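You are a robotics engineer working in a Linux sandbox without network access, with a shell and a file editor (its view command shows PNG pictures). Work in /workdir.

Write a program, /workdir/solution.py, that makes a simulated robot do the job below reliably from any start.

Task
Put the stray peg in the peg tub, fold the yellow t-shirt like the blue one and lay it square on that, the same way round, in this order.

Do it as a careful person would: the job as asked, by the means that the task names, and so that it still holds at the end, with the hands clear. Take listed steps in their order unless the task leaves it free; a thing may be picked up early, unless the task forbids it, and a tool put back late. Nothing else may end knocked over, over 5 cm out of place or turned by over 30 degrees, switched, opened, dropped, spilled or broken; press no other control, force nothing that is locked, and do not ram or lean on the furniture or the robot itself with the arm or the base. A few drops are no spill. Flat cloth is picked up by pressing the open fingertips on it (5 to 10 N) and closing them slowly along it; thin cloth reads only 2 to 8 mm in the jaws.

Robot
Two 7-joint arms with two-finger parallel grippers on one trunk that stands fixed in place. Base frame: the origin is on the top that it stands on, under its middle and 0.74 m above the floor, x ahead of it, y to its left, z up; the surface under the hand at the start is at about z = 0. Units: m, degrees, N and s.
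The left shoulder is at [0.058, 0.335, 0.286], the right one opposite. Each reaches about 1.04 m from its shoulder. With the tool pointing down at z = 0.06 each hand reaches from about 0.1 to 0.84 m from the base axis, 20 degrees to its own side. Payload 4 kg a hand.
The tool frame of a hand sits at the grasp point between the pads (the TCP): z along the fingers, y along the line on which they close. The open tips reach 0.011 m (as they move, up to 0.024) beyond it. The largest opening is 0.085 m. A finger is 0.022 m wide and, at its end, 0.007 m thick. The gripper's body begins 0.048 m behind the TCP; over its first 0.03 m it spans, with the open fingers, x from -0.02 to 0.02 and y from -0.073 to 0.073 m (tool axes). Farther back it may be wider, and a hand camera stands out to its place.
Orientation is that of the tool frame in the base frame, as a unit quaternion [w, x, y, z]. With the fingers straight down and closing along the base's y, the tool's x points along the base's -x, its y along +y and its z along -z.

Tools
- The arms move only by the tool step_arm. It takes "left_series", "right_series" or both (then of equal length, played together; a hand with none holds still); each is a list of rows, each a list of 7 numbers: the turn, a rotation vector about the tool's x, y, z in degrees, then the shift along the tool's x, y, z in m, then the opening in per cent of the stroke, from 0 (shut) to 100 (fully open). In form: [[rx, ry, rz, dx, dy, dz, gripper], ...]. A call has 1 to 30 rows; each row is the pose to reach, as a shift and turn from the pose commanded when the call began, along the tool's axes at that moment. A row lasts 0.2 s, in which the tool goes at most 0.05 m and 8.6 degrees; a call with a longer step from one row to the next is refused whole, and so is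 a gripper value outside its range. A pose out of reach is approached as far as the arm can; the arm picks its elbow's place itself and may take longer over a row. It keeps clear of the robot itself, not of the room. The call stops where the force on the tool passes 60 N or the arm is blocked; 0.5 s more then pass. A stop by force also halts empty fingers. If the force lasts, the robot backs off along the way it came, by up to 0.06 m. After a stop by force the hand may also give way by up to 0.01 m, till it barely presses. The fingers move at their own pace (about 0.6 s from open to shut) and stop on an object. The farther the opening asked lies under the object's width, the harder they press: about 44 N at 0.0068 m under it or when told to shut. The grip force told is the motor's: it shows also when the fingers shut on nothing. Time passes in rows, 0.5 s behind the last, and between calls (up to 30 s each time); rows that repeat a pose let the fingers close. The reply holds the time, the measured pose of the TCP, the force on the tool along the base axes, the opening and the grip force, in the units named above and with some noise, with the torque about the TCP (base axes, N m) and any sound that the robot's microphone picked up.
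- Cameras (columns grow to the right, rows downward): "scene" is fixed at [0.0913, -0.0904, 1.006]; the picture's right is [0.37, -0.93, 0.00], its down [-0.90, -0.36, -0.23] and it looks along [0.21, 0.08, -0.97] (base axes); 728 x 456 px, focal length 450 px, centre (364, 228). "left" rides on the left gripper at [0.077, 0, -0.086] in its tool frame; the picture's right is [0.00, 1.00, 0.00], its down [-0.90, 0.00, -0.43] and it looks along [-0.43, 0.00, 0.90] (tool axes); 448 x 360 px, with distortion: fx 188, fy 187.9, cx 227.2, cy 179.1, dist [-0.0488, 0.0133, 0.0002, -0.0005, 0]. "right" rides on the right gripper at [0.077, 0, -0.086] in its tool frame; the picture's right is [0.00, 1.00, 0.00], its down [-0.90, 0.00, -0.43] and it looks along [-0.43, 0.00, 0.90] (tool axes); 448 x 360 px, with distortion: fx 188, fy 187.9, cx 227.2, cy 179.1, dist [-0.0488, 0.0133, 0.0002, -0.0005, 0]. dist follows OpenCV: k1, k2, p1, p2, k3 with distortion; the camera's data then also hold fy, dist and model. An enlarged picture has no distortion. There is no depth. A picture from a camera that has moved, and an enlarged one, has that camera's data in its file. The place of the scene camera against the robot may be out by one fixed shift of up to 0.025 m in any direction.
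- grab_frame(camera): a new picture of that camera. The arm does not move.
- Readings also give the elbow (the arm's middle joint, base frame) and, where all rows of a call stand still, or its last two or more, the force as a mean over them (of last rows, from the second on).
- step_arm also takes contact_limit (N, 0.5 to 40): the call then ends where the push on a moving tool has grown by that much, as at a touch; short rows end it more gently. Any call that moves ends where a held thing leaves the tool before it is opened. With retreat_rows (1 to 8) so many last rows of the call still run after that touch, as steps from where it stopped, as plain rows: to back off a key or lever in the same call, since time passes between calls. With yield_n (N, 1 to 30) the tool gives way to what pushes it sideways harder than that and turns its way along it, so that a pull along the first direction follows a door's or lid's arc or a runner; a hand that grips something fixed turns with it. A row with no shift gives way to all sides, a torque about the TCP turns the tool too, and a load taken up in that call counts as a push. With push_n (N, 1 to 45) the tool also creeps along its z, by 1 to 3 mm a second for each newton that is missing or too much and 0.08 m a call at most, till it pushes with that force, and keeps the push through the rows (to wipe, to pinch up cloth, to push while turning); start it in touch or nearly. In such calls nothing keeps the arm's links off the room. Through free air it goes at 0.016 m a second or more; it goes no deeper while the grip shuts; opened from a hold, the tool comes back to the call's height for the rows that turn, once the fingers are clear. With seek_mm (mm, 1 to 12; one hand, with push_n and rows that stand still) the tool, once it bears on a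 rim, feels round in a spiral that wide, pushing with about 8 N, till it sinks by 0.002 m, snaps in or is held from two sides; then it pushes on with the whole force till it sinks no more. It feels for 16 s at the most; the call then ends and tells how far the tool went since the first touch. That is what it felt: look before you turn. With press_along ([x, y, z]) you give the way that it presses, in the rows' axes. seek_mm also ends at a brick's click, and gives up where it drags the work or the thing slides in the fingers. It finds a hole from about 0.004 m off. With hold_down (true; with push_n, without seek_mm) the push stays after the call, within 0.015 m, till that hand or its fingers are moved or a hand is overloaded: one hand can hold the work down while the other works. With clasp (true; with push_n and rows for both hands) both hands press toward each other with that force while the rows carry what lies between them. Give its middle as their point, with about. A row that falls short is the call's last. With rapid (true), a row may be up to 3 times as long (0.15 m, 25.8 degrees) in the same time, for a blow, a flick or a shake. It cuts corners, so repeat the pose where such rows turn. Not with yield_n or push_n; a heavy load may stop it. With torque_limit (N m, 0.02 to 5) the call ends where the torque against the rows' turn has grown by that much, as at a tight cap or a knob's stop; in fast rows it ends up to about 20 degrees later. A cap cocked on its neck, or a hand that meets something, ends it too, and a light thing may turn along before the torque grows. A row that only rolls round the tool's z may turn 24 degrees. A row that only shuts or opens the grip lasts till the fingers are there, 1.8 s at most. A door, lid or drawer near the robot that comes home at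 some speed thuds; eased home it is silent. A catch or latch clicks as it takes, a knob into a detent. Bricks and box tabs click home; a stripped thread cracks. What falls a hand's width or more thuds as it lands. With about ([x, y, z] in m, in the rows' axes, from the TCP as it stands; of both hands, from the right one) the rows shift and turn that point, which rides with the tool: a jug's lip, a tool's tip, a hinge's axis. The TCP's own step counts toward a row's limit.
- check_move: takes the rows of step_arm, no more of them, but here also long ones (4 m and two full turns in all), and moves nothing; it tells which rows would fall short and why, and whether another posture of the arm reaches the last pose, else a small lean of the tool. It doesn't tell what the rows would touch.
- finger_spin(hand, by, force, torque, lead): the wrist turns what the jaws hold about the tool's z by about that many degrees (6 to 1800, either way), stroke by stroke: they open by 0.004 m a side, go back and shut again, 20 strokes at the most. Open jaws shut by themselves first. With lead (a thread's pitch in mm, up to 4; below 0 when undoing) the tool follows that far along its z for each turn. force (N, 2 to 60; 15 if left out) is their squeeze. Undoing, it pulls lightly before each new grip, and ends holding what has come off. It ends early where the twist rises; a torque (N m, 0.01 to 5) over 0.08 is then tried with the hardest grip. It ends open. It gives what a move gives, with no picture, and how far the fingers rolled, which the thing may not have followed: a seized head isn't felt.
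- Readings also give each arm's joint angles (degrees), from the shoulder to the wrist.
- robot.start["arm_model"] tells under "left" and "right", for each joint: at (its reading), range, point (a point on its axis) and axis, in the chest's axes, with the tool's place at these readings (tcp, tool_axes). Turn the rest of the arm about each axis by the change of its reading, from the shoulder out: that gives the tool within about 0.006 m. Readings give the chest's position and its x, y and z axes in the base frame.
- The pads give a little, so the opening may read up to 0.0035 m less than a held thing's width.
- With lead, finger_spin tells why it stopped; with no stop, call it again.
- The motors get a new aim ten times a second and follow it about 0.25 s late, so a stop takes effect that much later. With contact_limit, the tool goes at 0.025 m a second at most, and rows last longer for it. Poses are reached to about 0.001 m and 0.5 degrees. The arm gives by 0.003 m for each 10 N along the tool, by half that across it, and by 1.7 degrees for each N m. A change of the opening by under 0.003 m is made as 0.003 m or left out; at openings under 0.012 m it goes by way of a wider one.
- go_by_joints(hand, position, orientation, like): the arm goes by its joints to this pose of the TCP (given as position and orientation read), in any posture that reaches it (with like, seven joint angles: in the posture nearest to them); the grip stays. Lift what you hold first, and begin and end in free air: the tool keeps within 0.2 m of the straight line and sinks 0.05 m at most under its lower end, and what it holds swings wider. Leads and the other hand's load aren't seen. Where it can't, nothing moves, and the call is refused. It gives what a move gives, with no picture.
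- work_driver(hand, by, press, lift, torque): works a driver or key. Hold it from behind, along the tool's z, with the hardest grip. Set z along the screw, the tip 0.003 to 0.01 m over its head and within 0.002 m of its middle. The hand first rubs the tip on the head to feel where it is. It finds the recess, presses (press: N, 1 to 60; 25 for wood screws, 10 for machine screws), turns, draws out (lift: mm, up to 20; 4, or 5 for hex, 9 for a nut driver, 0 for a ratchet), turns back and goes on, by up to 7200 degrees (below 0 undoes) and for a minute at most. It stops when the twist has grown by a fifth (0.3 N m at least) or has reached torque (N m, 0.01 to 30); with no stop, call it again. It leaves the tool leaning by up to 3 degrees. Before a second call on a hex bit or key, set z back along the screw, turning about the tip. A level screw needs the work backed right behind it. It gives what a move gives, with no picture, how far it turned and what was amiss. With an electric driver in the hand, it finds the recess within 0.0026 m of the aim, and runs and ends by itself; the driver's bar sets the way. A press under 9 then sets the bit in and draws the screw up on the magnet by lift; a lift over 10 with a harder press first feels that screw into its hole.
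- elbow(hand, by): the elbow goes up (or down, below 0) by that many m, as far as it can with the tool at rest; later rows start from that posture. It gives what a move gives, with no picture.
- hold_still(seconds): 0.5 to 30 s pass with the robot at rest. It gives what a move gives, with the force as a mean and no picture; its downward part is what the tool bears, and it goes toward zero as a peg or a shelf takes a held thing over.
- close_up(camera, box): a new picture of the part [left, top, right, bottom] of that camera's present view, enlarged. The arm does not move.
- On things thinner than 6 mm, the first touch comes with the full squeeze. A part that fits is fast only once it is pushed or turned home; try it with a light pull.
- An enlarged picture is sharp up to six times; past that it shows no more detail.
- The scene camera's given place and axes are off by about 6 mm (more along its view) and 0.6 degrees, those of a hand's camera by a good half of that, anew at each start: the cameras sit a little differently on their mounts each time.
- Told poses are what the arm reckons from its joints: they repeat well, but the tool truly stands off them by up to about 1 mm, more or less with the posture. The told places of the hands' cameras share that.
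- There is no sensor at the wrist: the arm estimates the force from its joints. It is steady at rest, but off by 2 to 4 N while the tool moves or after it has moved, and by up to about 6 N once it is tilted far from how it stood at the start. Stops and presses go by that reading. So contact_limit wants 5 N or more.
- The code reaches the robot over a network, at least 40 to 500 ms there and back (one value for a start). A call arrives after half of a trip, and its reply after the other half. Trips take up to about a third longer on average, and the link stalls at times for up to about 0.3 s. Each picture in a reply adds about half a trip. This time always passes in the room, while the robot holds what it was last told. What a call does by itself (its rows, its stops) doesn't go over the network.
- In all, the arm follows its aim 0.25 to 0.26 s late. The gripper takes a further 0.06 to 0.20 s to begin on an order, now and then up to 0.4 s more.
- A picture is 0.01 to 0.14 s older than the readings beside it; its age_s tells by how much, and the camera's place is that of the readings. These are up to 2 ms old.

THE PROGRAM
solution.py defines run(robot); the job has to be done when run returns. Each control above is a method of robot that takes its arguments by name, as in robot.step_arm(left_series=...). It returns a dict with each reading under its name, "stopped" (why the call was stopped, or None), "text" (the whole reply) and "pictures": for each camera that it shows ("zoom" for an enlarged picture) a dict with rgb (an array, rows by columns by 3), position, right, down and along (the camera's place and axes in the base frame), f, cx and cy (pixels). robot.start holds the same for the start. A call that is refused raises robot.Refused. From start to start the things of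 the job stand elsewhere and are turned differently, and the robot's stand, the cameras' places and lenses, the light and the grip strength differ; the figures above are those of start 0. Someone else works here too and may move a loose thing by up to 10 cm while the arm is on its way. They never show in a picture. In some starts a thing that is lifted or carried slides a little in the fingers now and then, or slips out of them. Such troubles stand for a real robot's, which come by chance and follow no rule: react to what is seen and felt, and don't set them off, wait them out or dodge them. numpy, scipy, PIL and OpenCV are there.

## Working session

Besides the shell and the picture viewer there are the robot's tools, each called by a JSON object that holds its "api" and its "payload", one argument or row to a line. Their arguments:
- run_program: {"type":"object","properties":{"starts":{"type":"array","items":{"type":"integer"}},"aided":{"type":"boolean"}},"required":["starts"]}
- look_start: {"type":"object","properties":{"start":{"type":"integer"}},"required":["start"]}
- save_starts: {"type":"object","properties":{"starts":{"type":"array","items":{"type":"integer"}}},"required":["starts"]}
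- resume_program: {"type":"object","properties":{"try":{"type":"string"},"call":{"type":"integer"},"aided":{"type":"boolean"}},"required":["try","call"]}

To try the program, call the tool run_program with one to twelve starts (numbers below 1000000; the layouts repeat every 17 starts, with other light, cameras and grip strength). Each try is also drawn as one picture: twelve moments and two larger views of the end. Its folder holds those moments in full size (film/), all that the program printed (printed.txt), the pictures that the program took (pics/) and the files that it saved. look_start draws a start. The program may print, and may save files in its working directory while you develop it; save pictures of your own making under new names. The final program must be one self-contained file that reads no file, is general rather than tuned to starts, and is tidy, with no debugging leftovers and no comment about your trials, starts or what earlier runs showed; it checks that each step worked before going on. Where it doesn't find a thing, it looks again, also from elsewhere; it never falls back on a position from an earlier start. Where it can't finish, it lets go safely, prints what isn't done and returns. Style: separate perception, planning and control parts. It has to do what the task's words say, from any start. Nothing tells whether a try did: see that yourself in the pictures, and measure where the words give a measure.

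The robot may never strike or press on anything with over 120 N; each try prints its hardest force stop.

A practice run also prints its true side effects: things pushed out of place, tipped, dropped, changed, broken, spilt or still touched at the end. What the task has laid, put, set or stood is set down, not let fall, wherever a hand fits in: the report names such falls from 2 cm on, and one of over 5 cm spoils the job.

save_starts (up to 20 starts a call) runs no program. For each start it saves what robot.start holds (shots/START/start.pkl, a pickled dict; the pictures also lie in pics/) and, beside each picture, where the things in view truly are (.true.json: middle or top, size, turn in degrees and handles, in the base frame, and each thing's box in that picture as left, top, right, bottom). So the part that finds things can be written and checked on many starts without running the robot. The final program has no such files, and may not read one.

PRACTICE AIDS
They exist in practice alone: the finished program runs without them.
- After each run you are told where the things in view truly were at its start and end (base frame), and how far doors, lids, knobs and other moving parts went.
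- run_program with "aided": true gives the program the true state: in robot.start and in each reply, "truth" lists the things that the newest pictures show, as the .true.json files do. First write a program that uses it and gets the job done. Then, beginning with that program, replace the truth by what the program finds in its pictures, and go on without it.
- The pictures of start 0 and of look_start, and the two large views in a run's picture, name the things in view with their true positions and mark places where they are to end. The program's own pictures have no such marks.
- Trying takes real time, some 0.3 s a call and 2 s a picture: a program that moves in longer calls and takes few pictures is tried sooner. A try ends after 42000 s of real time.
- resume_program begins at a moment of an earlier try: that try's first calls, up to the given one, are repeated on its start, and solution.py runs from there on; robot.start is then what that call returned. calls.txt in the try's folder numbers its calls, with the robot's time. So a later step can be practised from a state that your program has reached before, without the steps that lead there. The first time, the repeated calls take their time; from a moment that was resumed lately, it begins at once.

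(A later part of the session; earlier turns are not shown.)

{"api": "run_program", "payload": {
  "starts": [0],
  "aided": true
}}

```text
start 0: the program ran to its end; ended at 9 s after 7 calls; force stops 0; side effects: none; picture: runs/002_start0/film.png
truly, at the start (base frame, m): stray peg middle [0.174, -0.027, 0.005], turned 8.0 degrees; peg tub top [0.484, -0.132, 0.004], turned 73.0 degrees; yellow t-shirt middle [0.357, 0.125, 0.022], its own corners (two of the hem, then the upper outer ends) [[0.407, 0.113, 0.005], [0.387, 0.111, 0.002], [0.341, 0.191, 0.001], [0.409, 0.022, 0.001]], the middle of its top edge [0.296, 0.1, 0.002], 23% lying open; peg tub middle [0.484, -0.132, 0.02], turned 73.0 degrees; folded blue t-shirt middle [0.257, 0.454, 0.031], turned 88.0 degrees; folded green t-shirt middle [0.258, 0.465, 0.01], turned 86.0 degrees
truly, at the end (base frame, m): stray peg middle [0.174, -0.027, 0.005], turned 8.0 degrees; peg tub top [0.484, -0.132, 0.004], turned 73.0 degrees; yellow t-shirt middle [0.357, 0.125, 0.022], its own corners (two of the hem, then the upper outer ends) [[0.407, 0.113, 0.005], [0.387, 0.111, 0.002], [0.341, 0.191, 0.001], [0.409, 0.022, 0.001]], the middle of its top edge [0.296, 0.1, 0.002], 23% lying open; folded blue t-shirt middle [0.257, 0.454, 0.031], turned 88.0 degrees; folded green t-shirt middle [0.258, 0.465, 0.01], turned 86.0 degrees
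out the tool's z of: [330.0, -70.0]
chest position: [-0.0001, 0.0001, 0.2859]
chest axes: [[1.0, 0.0, 0.0], [0.0, 1.0, 0.0], [0.0, 0.0, 1.0]]
[]
1.73 times; it has an f, cx and cy of its own {'position': array([0.2563, 0.4527, 0.3093]), 'right': array([-2.0e-04,  1.0e+00,  3.6e-03]), 'down': array([1.0e+00, 2.0e-04, 5.5e-03]), 'along': array([ 0.0055,  0.0036, -1.    ]), 'f': 324.4, 'cx': 227.6, 'cy': 250.1, 'age_s': 0.017, 'rgb': (358, 448, 3)}
time: 8.0
left_position: [0.2985, 0.6006, 0.3998]
left_orientation: [0.001, -0.001, 1.0, -0.002]
left_contact_force: [-0.5, -0.2, 1.2]
left_wrist_torque: [-0.05, -0.12, 0.01]
left_finger_gap: 0.0852
left_grip_force: 0.1
left_joint angles: [-96.2, 46.7, -114.3, 81.2, 46.1, 113.6, 175.4]
left_elbow: [0.0129, 0.6289, 0.5788]
right_position: [0.3009, -0.35, 0.4004]
right_orientation: [-0.004, -0.003, 1.0, 0.0]
right_contact_force: [0.3, 2.8, -1.2]
right_wrist_torque: [-0.31, 0.13, 0.14]
right_finger_gap: 0.0852
right_grip_force: 0.0
right_joint angles: [33.8, -12.3, 29.2, 98.7, 6.0, 92.6, 175.3]
right_elbow: [-0.0091, -0.3838, 0.6982]
left joints allow a turn about the tool's z of: [0.0, -360.0]
right joints allow a turn about the tool's z of: [360.0, 0.0]
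chest position: [-0.0001, 0.0001, 0.2859]
chest axes: [[1.0, 0.0, 0.0], [0.0, 1.0, 0.0], [0.0, 0.0, 1.0]]
[]
3.80 times; it has an f, cx and cy of its own {'position': array([ 0.0913, -0.0904,  1.006 ]), 'right': array([ 0.373 , -0.9278,  0.    ]), 'down': array([-0.9037, -0.3633, -0.2265]), 'along': array([ 0.2101,  0.0845, -0.974 ]), 'f': 1711.2, 'cx': 1101.2, 'cy': 486.4, 'age_s': 0.056, 'rgb': (456, 728, 3)}
taken [{'name': 'stray peg', 'centre': [0.174, -0.027, 0.005], 'size': [0.072, 0.012, 0.01], 'yaw': 8.0, 'tilt': 0, 'foot_top_z': [0.0, 0.01]}, {'name': 'peg tub', 'top': [0.484, -0.132, 0.004], 'size': [0.124, 0.084], 'yaw': 73.0}, {'name': 'yellow t-shirt', 'centre': [0.357, 0.125, 0.022], 'corners': [[0.311, 0.019, 0.02], [0.431, 0.021, 0.015], [0.46, 0.168, 0.002], [0.302, 0.208, 0.01]], 'top_z': 0.07, 'own_corners': [[0.407, 0.113, 0.005], [0.387, 0.111, 0.002], [0.341, 0.191, 0.001], [0.409, 0.022, 0.001]], 'lies_open': 0.23, 'neck': [0.296, 0.1, 0.002]}, {'name': 'folded blue t-shirt', 'centre': [0.257, 0.454, 0.031], 'size': [0.189, 0.229, 0.021], 'yaw': 88.0, 'tilt': 0, 'foot_top_z': [0.021, 0.042]}, {'name': 'folded green t-shirt', 'centre': [0.258, 0.465, 0.01], 'size': [0.189, 0.229, 0.021], 'yaw': 86.0, 'tilt': 0, 'foot_top_z': [-0.002, 0.022]}]
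```

```bash
cd /workdir; ls -R runs/002_start0; cat runs/002_start0/calls.txt; head -c 3000 runs/002_start0/printed.txt
```

```text
runs/002_start0:
calls.txt
film
film.png
pics
printed.txt
solution.py

runs/002_start0/film:
00_0s.png
01_0s.png
02_8s.png
03_8s.png
04_8s.png
05_8s.png
06_8s.png
07_8s.png
08_8s.png
09_8s.png
10_9s.png
11_9s.png

runs/002_start0/pics:
000_left.json
000_left.png
000_right.json
000_right.png
000_scene.json
000_scene.png
002_zoom.json
002_zoom.png
003_zoom.json
003_zoom.png
006_zoom.json
006_zoom.png
007_zoom.json
007_zoom.png
008_scene.json
008_scene.png
1 2.9 s step_arm
2 3.0 s close_up
3 3.2 s close_up
4 8.0 s step_arm
5 8.1 s close_up
6 8.3 s close_up
7 8.4 s grab_frame
[{'name': 'stray peg', 'centre': [0.174, -0.027, 0.005], 'size': [0.072, 0.012, 0.01], 'yaw': 8.0, 'tilt': 0, 'foot_top_z': [0.0, 0.01]}, {'name': 'peg tub', 'top': [0.484, -0.132, 0.004], 'size': [0.124, 0.084], 'yaw': 73.0}, {'name': 'yellow t-shirt', 'centre': [0.357, 0.125, 0.022], 'corners': [[0.311, 0.019, 0.02], [0.431, 0.021, 0.015], [0.46, 0.168, 0.002], [0.302, 0.208, 0.01]], 'top_z': 0.07, 'own_corners': [[0.407, 0.113, 0.005], [0.387, 0.111, 0.002], [0.341, 0.191, 0.001], [0.409, 0.022, 0.001]], 'lies_open': 0.23, 'neck': [0.296, 0.1, 0.002]}, {'name': 'peg tub', 'centre': [0.484, -0.132, 0.02], 'size': [0.13, 0.09, 0.04], 'yaw': 73.0, 'tilt': 0, 'foot_top_z': [0.0, 0.04]}, {'name': 'folded blue t-shirt', 'centre': [0.257, 0.454, 0.031], 'size': [0.189, 0.229, 0.021], 'yaw': 88.0, 'tilt': 0, 'foot_top_z': [0.021, 0.042]}, {'name': 'folded green t-shirt', 'centre': [0.258, 0.465, 0.01], 'size': [0.189, 0.229, 0.021], 'yaw': 86.0, 'tilt': 0, 'foot_top_z': [-0.002, 0.022]}]
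time: 2.9
left_position: [0.2884, 0.4532, 0.2001]
left_orientation: [-0.218, 0.001, 0.976, 0.002]
left_contact_force: [-1.4, -0.3, 0.5]
left_wrist_torque: [0.07, -0.13, 0.33]
left_finger_gap: 0.0852
left_grip_force: 0.0
left_joint angles: [-64.6, 38.7, -70.9, 109.2, 32.0, 86.7, 159.5]
left_elbow: [0.1619, 0.5681, 0.618]
right_position: [0.3878, 0.0746, 0.2011]
right_orientation: [-0.215, 0.001, 0.977, 0.001]
right_contact_force: [-0.1, 1.1, -1.0]
right_wrist_torque: [-0.19, 0.01, 0.18]
right_finger_gap: 0.0852
right_grip_force: 0.1
right_joint angles: [24.5, 53.6, -42.2, 58.2, 12.0, 91.6, 121.6]
right_elbow: [0.3689, -0.1971, 0.5392]
left joints allow a turn about the tool's z of: [50.0, -360.0]
right joints allow a turn about the tool's z of: [330.0, -70.0]
chest position: [-0.0001, 0.0001, 0.2859]
chest axes: [[1.0, 0.0, 0.0], [0.0, 1.0, 0.0], [0.0, 0.0, 1.0]]
[]
1.73 times; it has an f, cx and cy of its own {'position': array([0.2563, 0.4527, 0.3093]), 'right': array([-2.0e-04,  1.0e+00,  3.6e-03]), 'down': array([1.0e+00, 2.0e-04, 5.5e-03]), 'along': array([ 0.0055,  0.0036, -1.    ]), 'f': 324.4, 'cx': 227.6, 'cy': 250.1, 'age_s': 0.017, 'rgb': (358, 448, 3)}
time: 8.0
left_position: [0.2985, 0.6006, 0.3998]
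left_orientation: [0.001, -0.001, 1.0, -0.002]
left_contact_force: [-0.5, -0.2, 1.2]
left_wrist_torque: [-0.05, -0.12, 0.01]
left_finger_gap: 0.0852
left_grip_force: 0.1
left_joint angles: [-96.2, 46.7, -114.3, 81.2, 46.1, 113.6, 175.4]
left_elbow: [0.0129, 0.6289, 0.5788]
right_position: [0.3009, -0.35, 0.4004]
right_orientation: [-0.004, -0.003, 1.0, 0.0]
right_contact_force: [0.3, 2.8, -1.2]
right_wrist_torque: [-0.31, 0.13, 0.14]
right_finger_gap: 0.0852
right_grip_force: 0.0
right_joint angles: [33.8, -12.3, 29.2, 98.7, 6.0, 92.6, 175.3]
right_elbow: [-0.0091, -0.3838, 0.6982]
left joints allow a turn about the tool's z of: [0.0, -360.0]
right joints allow a turn about the tool's z of: [360.0, 0.0]
chest position: [-0.0001, 0.0001, 0.2859]
chest axes: [[
```

View /workdir/runs/002_start0/film.png

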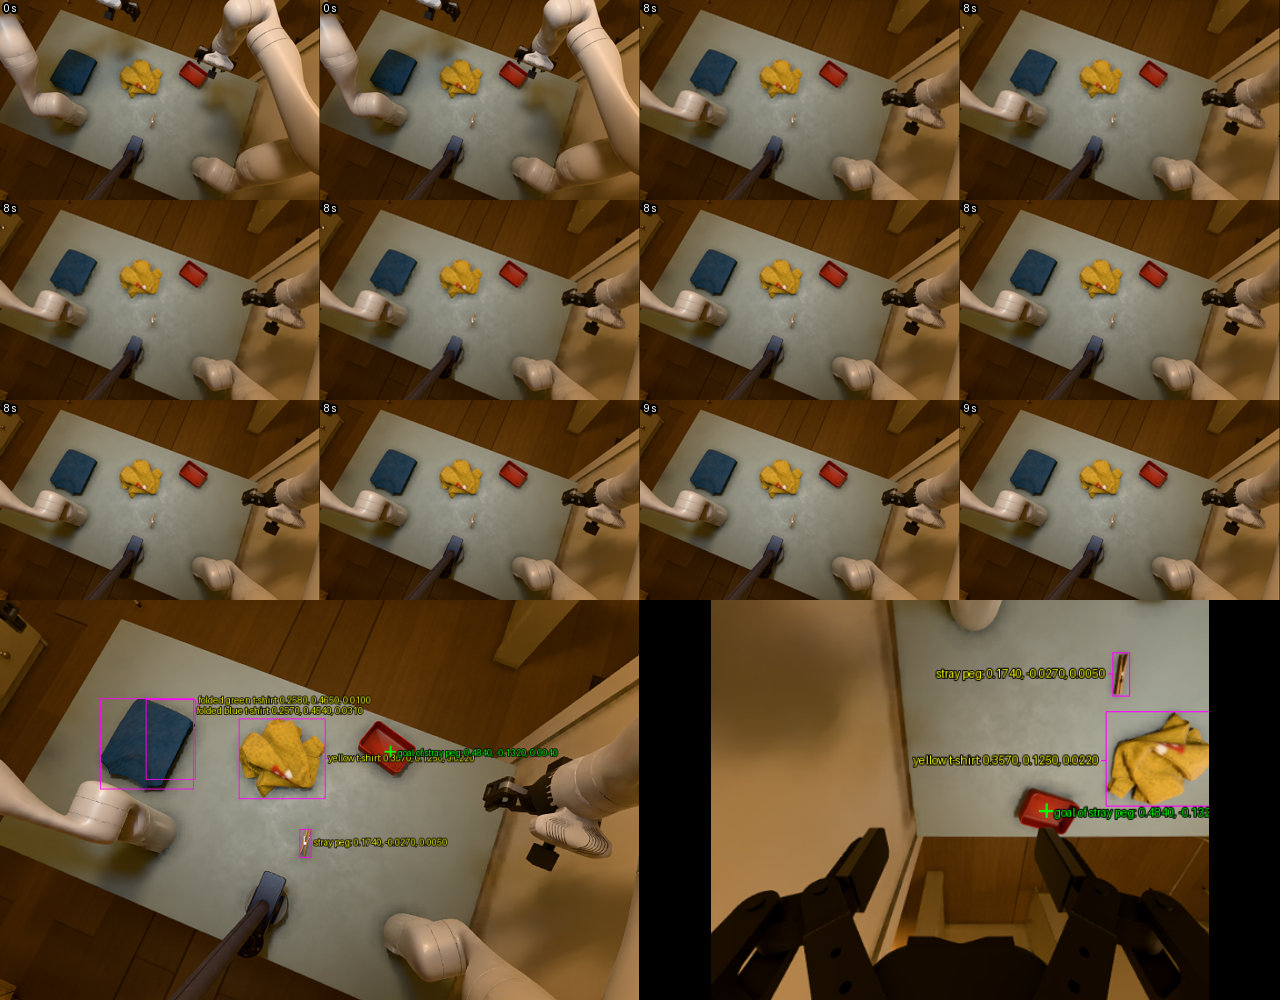

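```bash
cd /workdir; python3 - <<'E'
import cv2, numpy as np
p='runs/002_start0/pics/'
a=[cv2.imread(p+f'{n:03d}_zoom.png') for n in (2,3,6,7)]
print([x.shape for x in a])
a=[cv2.resize(x,(728,int(728*x.shape[0]/x.shape[1])),interpolation=cv2.INTER_CUBIC) for x in a]
cv2.imwrite('pics/a.png',np.vstack([np.hstack(a[:2]),np.hstack(a[2:])]))
E
```

```text
[(358, 448, 3), (358, 448, 3), (456, 728, 3), (456, 728, 3)]
```

View /workdir/pics/a.png

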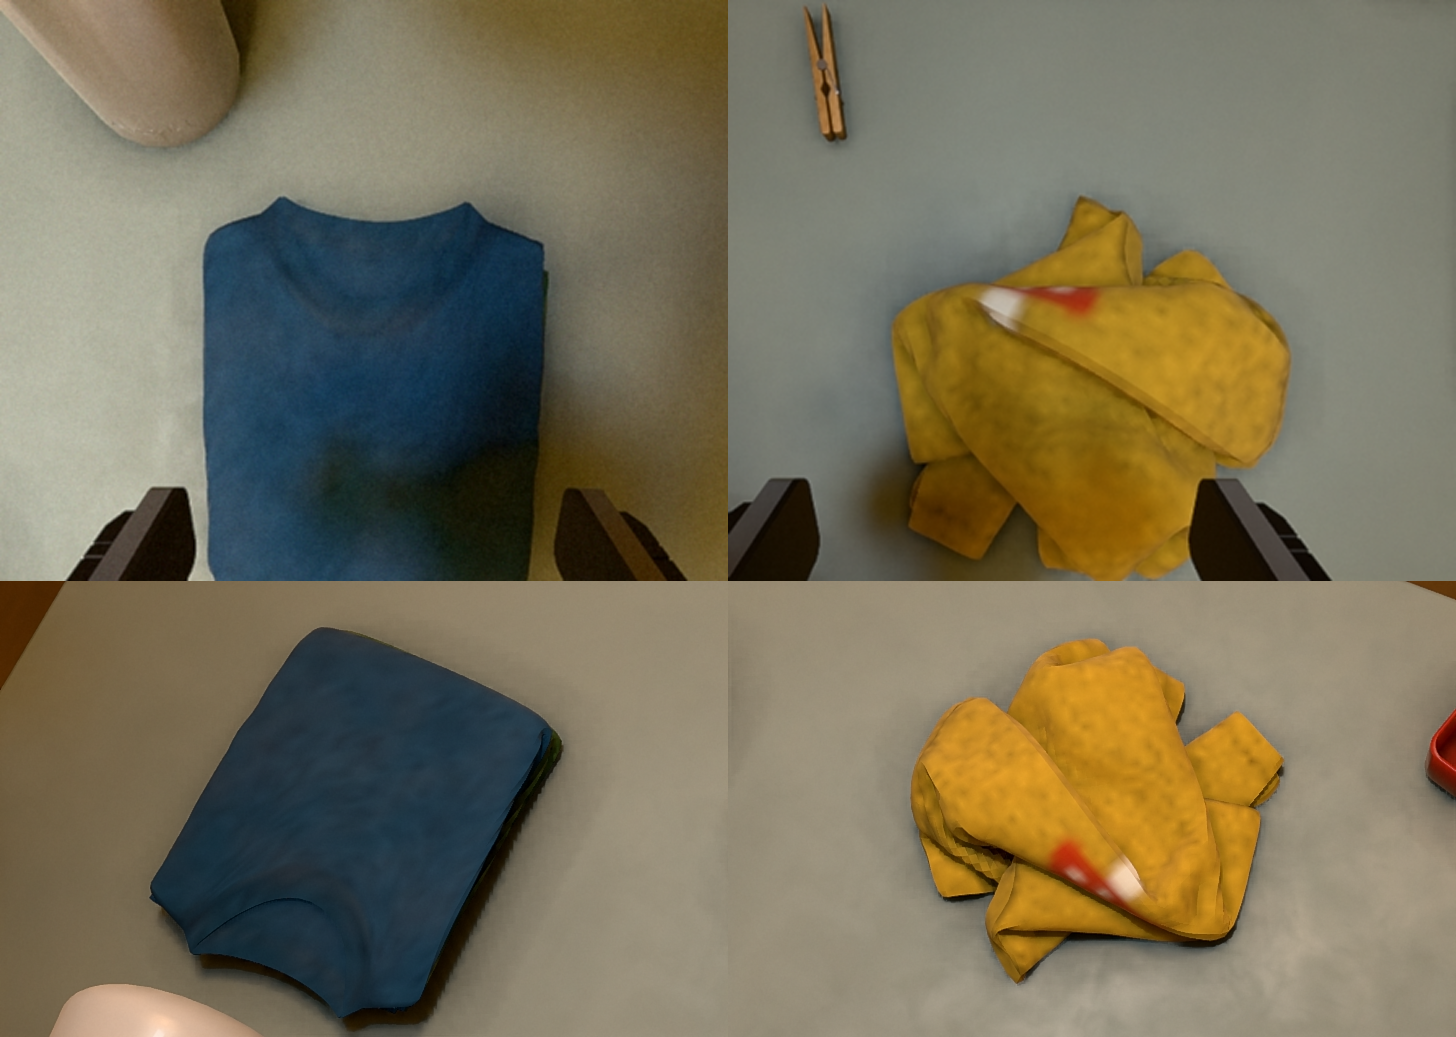

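```bash
cd /workdir; cat > dev/viz.py <<'E'
import cv2, numpy as np, pickle, json
def load_pic(path):
    d=json.load(open(path.replace('.png','.json')))
    d={k:(np.array(v) if isinstance(v,list) else v) for k,v in d.items()}
    d['rgb']=cv2.imread(path)[:,:,::-1].copy(); return d
def project(p,P):
    d=P-p['position']; z=d@p['along']; x=(d@p['right'])/z; y=(d@p['down'])/z
    if 'dist' in p:
        k1,k2,p1,p2,k3=p['dist']; r=x*x+y*y; s=1+k1*r+k2*r*r+k3*r**3
        x,y=x*s+2*p1*x*y+p2*(r+2*x*x), y*s+p1*(r+2*y*y)+2*p2*x*y
    u=p['f']*x+p['cx']; v=p.get('fy',p['f'])*y+p['cy']
    u[z<=0.01]=-100
    return u,v
def top(p,x0=-0.15,x1=0.75,y0=-0.75,y1=0.95,res=0.003,z=0,grid=True):
    xs=np.arange(x1,x0,-res); ys=np.arange(y1,y0,-res)
    X,Y=np.meshgrid(xs,ys,indexing='ij'); P=np.stack([X,Y,np.full_like(X,z)],-1)
    u,v=project(p,P)
    im=cv2.remap(np.ascontiguousarray(p['rgb'][:,:,::-1]),u.astype('f4'),v.astype('f4'),cv2.INTER_LINEAR)
    if grid:
        for x in np.arange(-0.2,1,0.1):
            for y in np.arange(-0.8,1,0.1):
                c=(int(round((y1-y)/res)),int(round((x1-x)/res)))
                cv2.circle(im,c,2 if abs(y)<1e-6 or abs(x)<1e-6 else 1,(255,255,255),-1)
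    return im
def sheet(ims,cols,path,w=None,labels=None):
    if w: ims=[cv2.resize(i,(w,int(w*i.shape[0]/i.shape[1])),interpolation=cv2.INTER_AREA if i.shape[1]>w else cv2.INTER_CUBIC) for i in ims]
    H=max(i.shape[0] for i in ims); W=max(i.shape[1] for i in ims)
    rows=(len(ims)+cols-1)//cols
    o=np.zeros((rows*H,cols*W,3),np.uint8)
    for k,i in enumerate(ims):
        r,c=divmod(k,cols); o[r*H:r*H+i.shape[0],c*W:c*W+i.shape[1]]=i
        cv2.putText(o,str(labels[k] if labels else k),(c*W+3,r*H+14),0,0.5,(255,255,255),1)
    cv2.imwrite(path,o)
E
cd dev; python3 - <<'E'
from viz import *
ims=[top(pickle.load(open(f'/workdir/shots/{i}/start.pkl','rb'))['pictures']['scene']) for i in range(17)]
sheet(ims,3,'/workdir/pics/a.png')
E
```

```text
(no output)
```

View /workdir/pics/a.png

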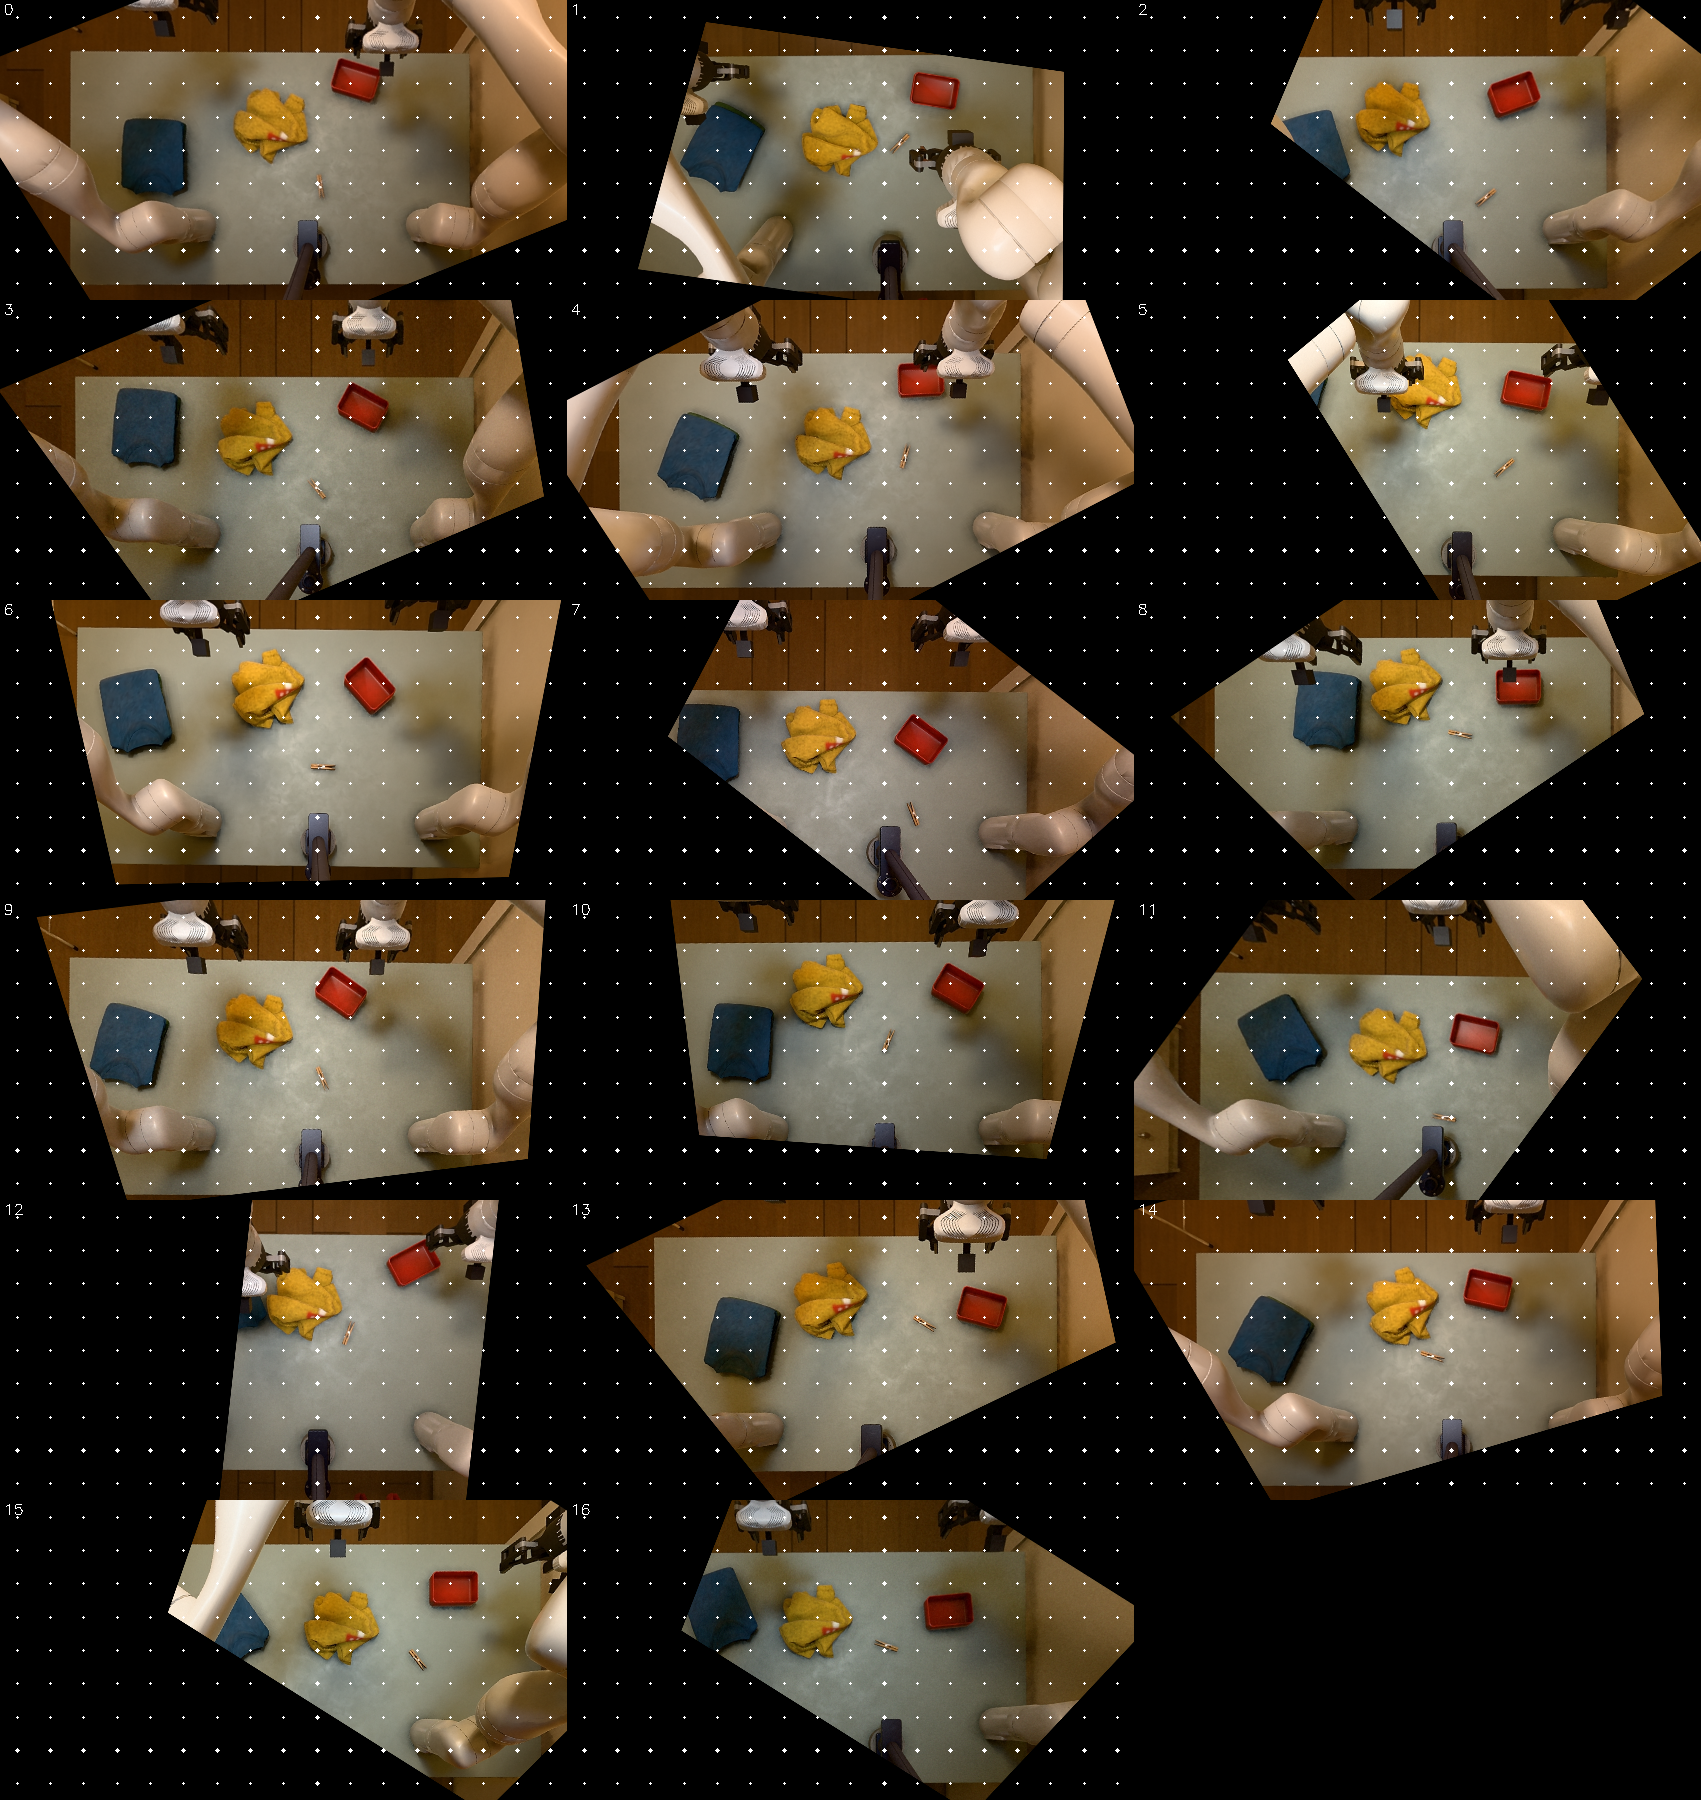

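```bash
cd /workdir; cat > dev/lib0.py <<'E'
import numpy as np, time, cv2
from scipy.spatial.transform import Rotation as Rot, Slerp

def quat_R(q): return Rot.from_quat([q[1],q[2],q[3],q[0]])
DOWN=quat_R([0,0,1,0])
def down(yaw,tilt=0): return Rot.from_euler('z',yaw,degrees=True)*Rot.from_euler('y',tilt,degrees=True)*DOWN
def V(*a): return np.array(a,float)
HANDS=('left','right')
class Bot:
    def __init__(s,robot):
        s.r=robot; s.st=robot.start
        s.g={h:(100 if s.st[h+'_finger_gap']>0.02 else 0) for h in HANDS}
    def pos(s,h): return np.array(s.st[h+'_position'])
    def rot(s,h): return quat_R(s.st[h+'_orientation'])
    def gap(s,h): return s.st[h+'_finger_gap']
    def log(s,tag=''):
        st=s.st
        print(f"[{st['time']:.1f}] {tag}",*[f"| {h[0]} {np.round(s.pos(h),3)} gap {s.gap(h):.4f} F {st[h+'_contact_force']} el {np.round(st[h+'_elbow'],2)} j7 {st[h+'_joint angles'][6]}" for h in HANDS],st['stopped'] or '')
    def play(s,rows,**kw):
        n=len(next(iter(rows.values())))
        for a in range(0,n,30):
            k2=dict(kw)
            for h,rs in rows.items():
                p0,R0=s.pos(h),s.rot(h)
                k2[h+'_series']=[[*map(float,(R0.inv()*R).as_rotvec(degrees=True)),*map(float,R0.inv().apply(p-p0)),float(g)] for p,R,g in rs[a:a+30]]
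            s.st=s.r.step_arm(**k2)
            for h,rs in rows.items(): s.g[h]=rs[a:a+30][-1][2]
            extra=[l for l in s.st['text'].split('\n') if not l.startswith(('time','left_','right_','chest','left joints','right joints'))]
            if extra: print('   >>',extra)
            if s.st['stopped']: break
        s.log()
        return s.st
    def path(s,ways,step=0.04,turn=7.5,hold=0,**kw):
        """ways: {hand:[(p,R or None,g or None),...]} with equal numbers of waypoints"""
        cur={h:(s.pos(h),s.rot(h),s.g[h]) for h in ways}; rows={h:[] for h in ways}
        for i in range(len(next(iter(ways.values())))):
            n=1; nxt={}
            for h in ways:
                w=ways[h][i]; w=tuple(w)+(None,)*(3-len(w))
                p,R,g=[c if x is None else x for x,c in zip(w,cur[h])]
                p=np.array(p,float); nxt[h]=(p,R,g)
                n=max(n,int(np.ceil(np.linalg.norm(p-cur[h][0])/step)),int(np.ceil(np.degrees((cur[h][1].inv()*R).magnitude())/turn)))
            for h in ways:
                p0,R0,g0=cur[h]; p,R,g=nxt[h]; rv=(R0.inv()*R).as_rotvec()
                rows[h]+=[(p0+(p-p0)*k/n,R0*Rot.from_rotvec(rv*k/n),g) for k in range(1,n+1)]
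            cur=nxt
        for h in ways: rows[h]+=[rows[h][-1]]*hold
        return s.play(rows,**kw)
    def go(s,step=0.04,hold=0,kw={},**hands): return s.path({h:[w] for h,w in hands.items()},step=step,hold=hold,**kw)
    def grip(s,n=4,**gs):
        return s.play({h:[(s.pos(h),s.rot(h),g)]*n for h,g in gs.items()})
    def pinch(s,hs,force=7,n=8):
        kw={h+'_series':[[0,0,0,0,0,0,float(g)] for g in [s.g[h]]*3+list(np.linspace(s.g[h],0,n+1)[1:])+[0,0]] for h in hs}
        s.st=s.r.step_arm(push_n=force,**kw)
        print('   >>',[l for l in s.st['text'].split('\n') if not l.startswith(('time','left_','right_','chest','left joints','right joints'))])
        for h in hs: s.g[h]=0
        s.log('pinch')
    def pic(s,cam='scene'):
        r=s.r.grab_frame(camera=cam)
        for t in r.get('truth',[]):
            if t['name'].startswith('yellow'): print('   truth',{k:v for k,v in t.items() if k!='name'})
        return r['pictures'][cam]
E
cat > dev/e1.py <<'E'
def run(robot):
    b=Bot(robot)
    b.go(right=(V(0.425,0.025,0.12),down(0),50),left=(V(0.3,0.45,0.4),down(0),100))
    b.pic('right')
    b.go(right=(V(0.425,0.025,0.03),None,50))
    b.pic('right')
    b.pinch(['right'])
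    b.pic('right')
    b.go(right=(V(0.40,0.08,0.3),))
    b.pic()
    b.go(right=(V(0.36,0.10,0.62),down(0)),hold=5)
    b.pic()
    b.go(left=(V(0.36,0.5,0.3),Rot.from_euler('x',-60,degrees=True)*down(90)))
    b.pic('left')
E
cat dev/lib0.py dev/e1.py > solution.py
```

```text
(no output)
```

{"api": "run_program", "payload": {
  "starts": [0],
  "aided": true
}}

```text
start 0: the program ran to its end; ended at 18 s after 12 calls; force stops 0; side effects: kid tee is still touched; picture: runs/003_start0/film.png
truly, at the start (base frame, m): stray peg middle [0.174, -0.027, 0.005], turned 8.0 degrees; peg tub top [0.484, -0.132, 0.004], turned 73.0 degrees; yellow t-shirt middle [0.357, 0.125, 0.022], its own corners (two of the hem, then the upper outer ends) [[0.407, 0.113, 0.005], [0.387, 0.111, 0.002], [0.341, 0.191, 0.001], [0.409, 0.022, 0.001]], the middle of its top edge [0.296, 0.1, 0.002], 23% lying open; peg tub middle [0.484, -0.132, 0.02], turned 73.0 degrees; folded blue t-shirt middle [0.257, 0.454, 0.031], turned 88.0 degrees; folded green t-shirt middle [0.258, 0.465, 0.01], turned 86.0 degrees
truly, at the end (base frame, m): stray peg middle [0.174, -0.027, 0.005], turned 8.0 degrees; peg tub top [0.484, -0.132, 0.004], turned 73.0 degrees; yellow t-shirt middle [0.361, 0.099, 0.217], its own corners (two of the hem, then the upper outer ends) [[0.374, 0.028, 0.175], [0.43, 0.124, 0.025], [0.311, 0.111, 0.016], [0.363, 0.088, 0.434]], the middle of its top edge [0.318, 0.031, 0.201], 12% lying open; folded blue t-shirt middle [0.257, 0.454, 0.031], turned 88.0 degrees; folded green t-shirt middle [0.258, 0.465, 0.01], turned 86.0 degrees
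.55] j7 108.4 
   truth {'centre': [0.357, 0.125, 0.022], 'corners': [[0.311, 0.019, 0.02], [0.433, 0.026, 0.009], [0.46, 0.168, 0.002], [0.302, 0.208, 0.01]], 'top_z': 0.07, 'own_corners': [[0.407, 0.113, 0.005], [0.387, 0.111, 0.002], [0.341, 0.191, 0.001], [0.409, 0.022, 0.001]], 'lies_open': 0.23, 'neck': [0.296, 0.1, 0.002]}
   >> []
[9.2] pinch | l [0.301 0.449 0.4  ] gap 0.0852 F [-0.6, 0.5, 1.0] el [0.01 0.55 0.64] j7 161.6 | r [0.426 0.026 0.028] gap 0.0033 F [-0.5, 4.0, 6.6] el [ 0.36 -0.2   0.55] j7 108.3 
   truth {'centre': [0.358, 0.121, 0.022], 'corners': [[0.317, 0.009, 0.013], [0.443, 0.029, 0.003], [0.46, 0.168, 0.002], [0.28, 0.188, 0.011]], 'top_z': 0.068, 'own_corners': [[0.408, 0.112, 0.005], [0.387, 0.11, 0.002], [0.341, 0.191, 0.001], [0.408, 0.024, 0.002]], 'lies_open': 0.22, 'neck': [0.299, 0.099, 0.002]}
[12.2]  | l [0.301 0.449 0.4  ] gap 0.0852 F [-0.6, 0.4, 0.9] el [0.01 0.55 0.64] j7 161.6 | r [0.401 0.081 0.294] gap 0.0033 F [0.7, 1.1, -0.7] el [ 0.28 -0.21  0.62] j7 113.9 
   truth {'centre': [0.372, 0.131, 0.088], 'corners': [[0.274, 0.182, 0.006], [0.353, 0.024, 0.069], [0.464, 0.102, 0.006], [0.367, 0.235, 0.012]], 'top_z': 0.29, 'own_corners': [[0.408, 0.038, 0.008], [0.387, 0.11, 0.002], [0.341, 0.191, 0.001], [0.384, 0.078, 0.269]], 'lies_open': 0.19, 'neck': [0.352, 0.054, 0.028]}
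   >> ['right hand out of reach, approached as far as the arm can: row 5 (row 5: joint 6 at its end (1 is at the shoulder); short by 0.017 m and 0.0 degrees)']
[14.5]  | l [0.301 0.449 0.4  ] gap 0.0852 F [-0.5, 0.4, 0.9] el [0.01 0.55 0.64] j7 161.6 | r [0.38  0.09  0.459] gap 0.0033 F [1.7, 1.8, -2.3] el [ 0.24 -0.15  0.62] j7 122.0 
   truth {'centre': [0.36, 0.096, 0.217], 'corners': [[0.306, 0.036, 0.15], [0.37, 0.015, 0.177], [0.457, 0.129, 0.08], [0.322, 0.177, 0.063]], 'top_z': 0.454, 'own_corners': [[0.378, 0.023, 0.176], [0.425, 0.123, 0.024], [0.308, 0.104, 0.016], [0.363, 0.088, 0.434]], 'lies_open': 0.12, 'neck': [0.322, 0.025, 0.203]}
[18.1]  | l [0.361 0.501 0.3  ] gap 0.0852 F [-2.7, -3.5, -0.8] el [0.07 0.67 0.53] j7 112.4 | r [0.38  0.09  0.459] gap 0.0033 F [1.5, 1.8, -2.2] el [ 0.24 -0.15  0.62] j7 122.0 
   truth {'centre': [0.361, 0.099, 0.217], 'corners': [[0.32, 0.009, 0.245], [0.365, 0.019, 0.175], [0.462, 0.124, 0.081], [0.324, 0.184, 0.064]], 'top_z': 0.454, 'own_corners': [[0.374, 0.028, 0.175], [0.43, 0.125, 0.025], [0.311, 0.111, 0.016], [0.363, 0.088, 0.434]], 'lies_open': 0.12, 'neck': [0.318, 0.031, 0.201]}
```

```bash
cd /workdir; d=$(ls -d runs/* | tail -1); echo $d; cat $d/printed.txt; ls $d/pics
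```

```text
runs/003_start0
[2.9]  | l [0.301 0.449 0.4  ] gap 0.0852 F [-0.6, 0.5, 0.9] el [0.01 0.55 0.64] j7 161.6 | r [0.425 0.025 0.119] gap 0.0423 F [-0.8, 1.5, -1.1] el [ 0.33 -0.22  0.59] j7 112.6 
   truth {'centre': [0.357, 0.125, 0.022], 'corners': [[0.311, 0.019, 0.02], [0.431, 0.021, 0.015], [0.46, 0.168, 0.002], [0.302, 0.208, 0.01]], 'top_z': 0.07, 'own_corners': [[0.407, 0.113, 0.005], [0.387, 0.111, 0.002], [0.341, 0.191, 0.001], [0.409, 0.022, 0.001]], 'lies_open': 0.23, 'neck': [0.296, 0.1, 0.002]}
[4.3]  | l [0.301 0.449 0.4  ] gap 0.0852 F [-0.5, 0.4, 0.9] el [0.01 0.55 0.64] j7 161.6 | r [0.425 0.025 0.03 ] gap 0.0423 F [0.4, 2.7, 1.3] el [ 0.36 -0.2   0.55] j7 108.4 
   truth {'centre': [0.357, 0.125, 0.022], 'corners': [[0.311, 0.019, 0.02], [0.433, 0.026, 0.009], [0.46, 0.168, 0.002], [0.302, 0.208, 0.01]], 'top_z': 0.07, 'own_corners': [[0.407, 0.113, 0.005], [0.387, 0.111, 0.002], [0.341, 0.191, 0.001], [0.409, 0.022, 0.001]], 'lies_open': 0.23, 'neck': [0.296, 0.1, 0.002]}
   >> []
[9.2] pinch | l [0.301 0.449 0.4  ] gap 0.0852 F [-0.6, 0.5, 1.0] el [0.01 0.55 0.64] j7 161.6 | r [0.426 0.026 0.028] gap 0.0033 F [-0.5, 4.0, 6.6] el [ 0.36 -0.2   0.55] j7 108.3 
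   truth {'centre': [0.358, 0.121, 0.022], 'corners': [[0.317, 0.009, 0.013], [0.443, 0.029, 0.003], [0.46, 0.168, 0.002], [0.28, 0.188, 0.011]], 'top_z': 0.068, 'own_corners': [[0.408, 0.112, 0.005], [0.387, 0.11, 0.002], [0.341, 0.191, 0.001], [0.408, 0.024, 0.002]], 'lies_open': 0.22, 'neck': [0.299, 0.099, 0.002]}
[12.2]  | l [0.301 0.449 0.4  ] gap 0.0852 F [-0.6, 0.4, 0.9] el [0.01 0.55 0.64] j7 161.6 | r [0.401 0.081 0.294] gap 0.0033 F [0.7, 1.1, -0.7] el [ 0.28 -0.21  0.62] j7 113.9 
   truth {'centre': [0.372, 0.131, 0.088], 'corners': [[0.274, 0.182, 0.006], [0.353, 0.024, 0.069], [0.464, 0.102, 0.006], [0.367, 0.235, 0.012]], 'top_z': 0.29, 'own_corners': [[0.408, 0.038, 0.008], [0.387, 0.11, 0.002], [0.341, 0.191, 0.001], [0.384, 0.078, 0.269]], 'lies_open': 0.19, 'neck': [0.352, 0.054, 0.028]}
   >> ['right hand out of reach, approached as far as the arm can: row 5 (row 5: joint 6 at its end (1 is at the shoulder); short by 0.017 m and 0.0 degrees)']
[14.5]  | l [0.301 0.449 0.4  ] gap 0.0852 F [-0.5, 0.4, 0.9] el [0.01 0.55 0.64] j7 161.6 | r [0.38  0.09  0.459] gap 0.0033 F [1.7, 1.8, -2.3] el [ 0.24 -0.15  0.62] j7 122.0 
   truth {'centre': [0.36, 0.096, 0.217], 'corners': [[0.306, 0.036, 0.15], [0.37, 0.015, 0.177], [0.457, 0.129, 0.08], [0.322, 0.177, 0.063]], 'top_z': 0.454, 'own_corners': [[0.378, 0.023, 0.176], [0.425, 0.123, 0.024], [0.308, 0.104, 0.016], [0.363, 0.088, 0.434]], 'lies_open': 0.12, 'neck': [0.322, 0.025, 0.203]}
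[18.1]  | l [0.361 0.501 0.3  ] gap 0.0852 F [-2.7, -3.5, -0.8] el [0.07 0.67 0.53] j7 112.4 | r [0.38  0.09  0.459] gap 0.0033 F [1.5, 1.8, -2.2] el [ 0.24 -0.15  0.62] j7 122.0 
   truth {'centre': [0.361, 0.099, 0.217], 'corners': [[0.32, 0.009, 0.245], [0.365, 0.019, 0.175], [0.462, 0.124, 0.081], [0.324, 0.184, 0.064]], 'top_z': 0.454, 'own_corners': [[0.374, 0.028, 0.175], [0.43, 0.125, 0.025], [0.311, 0.111, 0.016], [0.363, 0.088, 0.434]], 'lies_open': 0.12, 'neck': [0.318, 0.031, 0.201]}
000_left.json
000_left.png
000_right.json
000_right.png
000_scene.json
000_scene.png
002_right.json
002_right.png
004_right.json
004_right.png
007_right.json
007_right.png
009_scene.json
009_scene.png
011_scene.json
011_scene.png
013_left.json
013_left.png
```

```bash
cd /workdir; cat > dev/pics.py <<'E'
import sys,glob,os,cv2
sys.path.insert(0,'/workdir/dev')
from viz import sheet
# usage: pics.py run [from] [to] [cols] [w] [pattern]
r=sys.argv[1]
d=sorted(glob.glob(f'/workdir/runs/{r}*'))[-1] if r!='last' else sorted(glob.glob('/workdir/runs/*'))[-1]
a=int(sys.argv[2]) if len(sys.argv)>2 else 1; b=int(sys.argv[3]) if len(sys.argv)>3 else 10**6
cols=int(sys.argv[4]) if len(sys.argv)>4 else 3; w=int(sys.argv[5]) if len(sys.argv)>5 else 520
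pat=sys.argv[6] if len(sys.argv)>6 else ''
fs=sorted([f for f in glob.glob(d+'/pics/*.png') if a<=int(os.path.basename(f).split('_')[0])<=b and pat in os.path.basename(f)],key=lambda f:int(os.path.basename(f).split('_')[0]))
sheet([cv2.imread(f) for f in fs],cols,'/workdir/pics/a.png',w,[os.path.basename(f)[:-4] for f in fs]); print(d,len(fs))
E
python3 dev/pics.py last
```

```text
/workdir/runs/003_start0 6
```

View /workdir/pics/a.png

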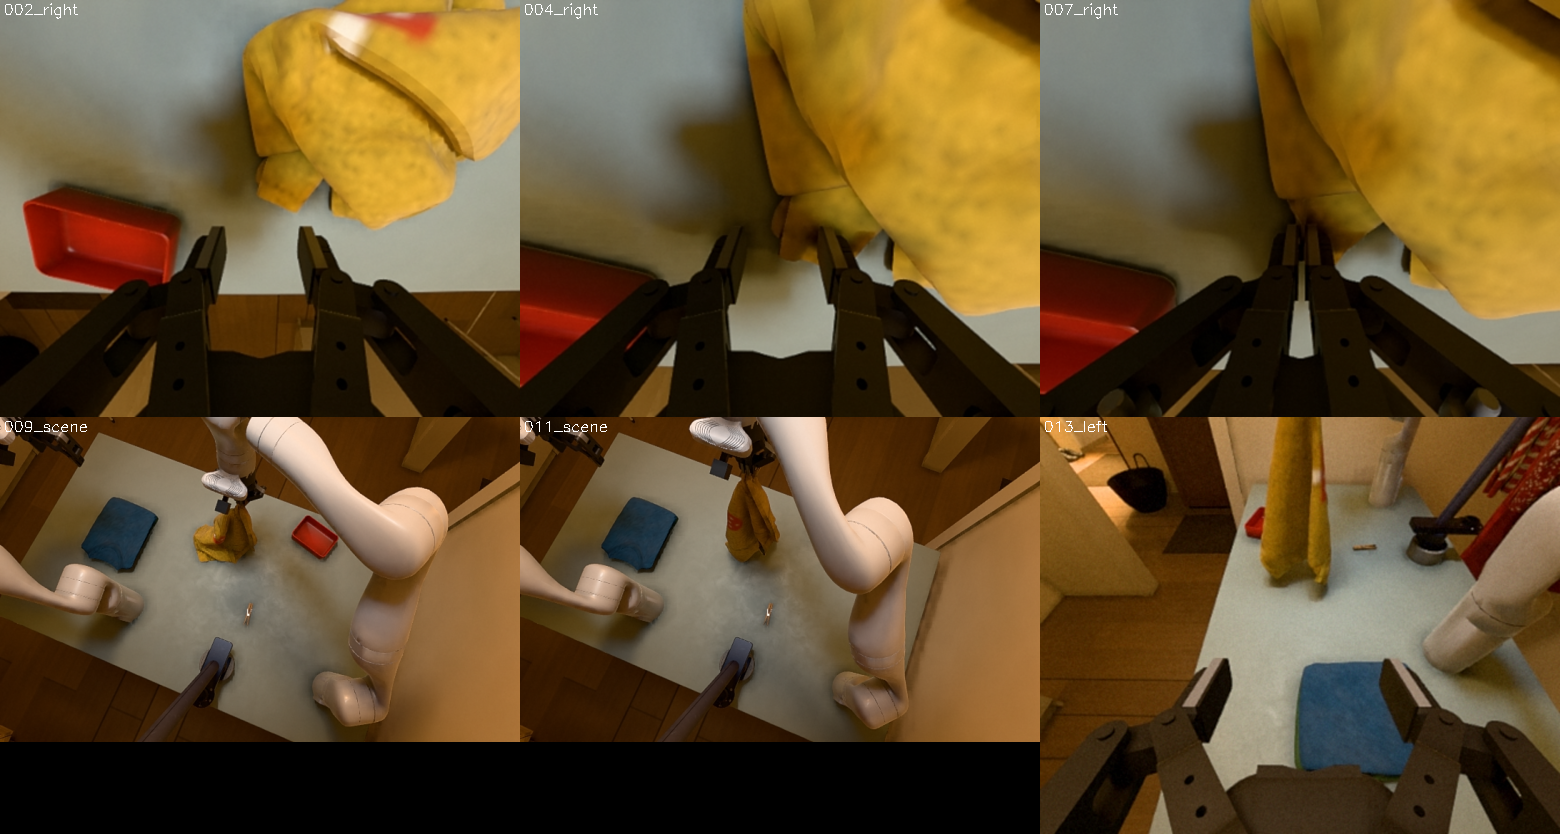

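```bash
which gcc g++ cc clang tcc rustc go as ld make; python3 -m pip list 2>/dev/null; lscpu | head -20; df -h /workdir
```

```text
Filesystem      Size  Used Avail Use% Mounted on
/dev/vda        252G  1.4G   80G   2% /which: no gcc in (/usr/local/sbin:/usr/local/bin:/usr/sbin:/usr/bin:/sbin:/bin)
which: no g++ in (/usr/local/sbin:/usr/local/bin:/usr/sbin:/usr/bin:/sbin:/bin)
which: no cc in (/usr/local/sbin:/usr/local/bin:/usr/sbin:/usr/bin:/sbin:/bin)
which: no clang in (/usr/local/sbin:/usr/local/bin:/usr/sbin:/usr/bin:/sbin:/bin)
which: no tcc in (/usr/local/sbin:/usr/local/bin:/usr/sbin:/usr/bin:/sbin:/bin)
which: no rustc in (/usr/local/sbin:/usr/local/bin:/usr/sbin:/usr/bin:/sbin:/bin)
which: no go in (/usr/local/sbin:/usr/local/bin:/usr/sbin:/usr/bin:/sbin:/bin)
which: no as in (/usr/local/sbin:/usr/local/bin:/usr/sbin:/usr/bin:/sbin:/bin)
which: no ld in (/usr/local/sbin:/usr/local/bin:/usr/sbin:/usr/bin:/sbin:/bin)
which: no make in (/usr/local/sbin:/usr/local/bin:/usr/sbin:/usr/bin:/sbin:/bin)
bash: lscpu: command not found
```

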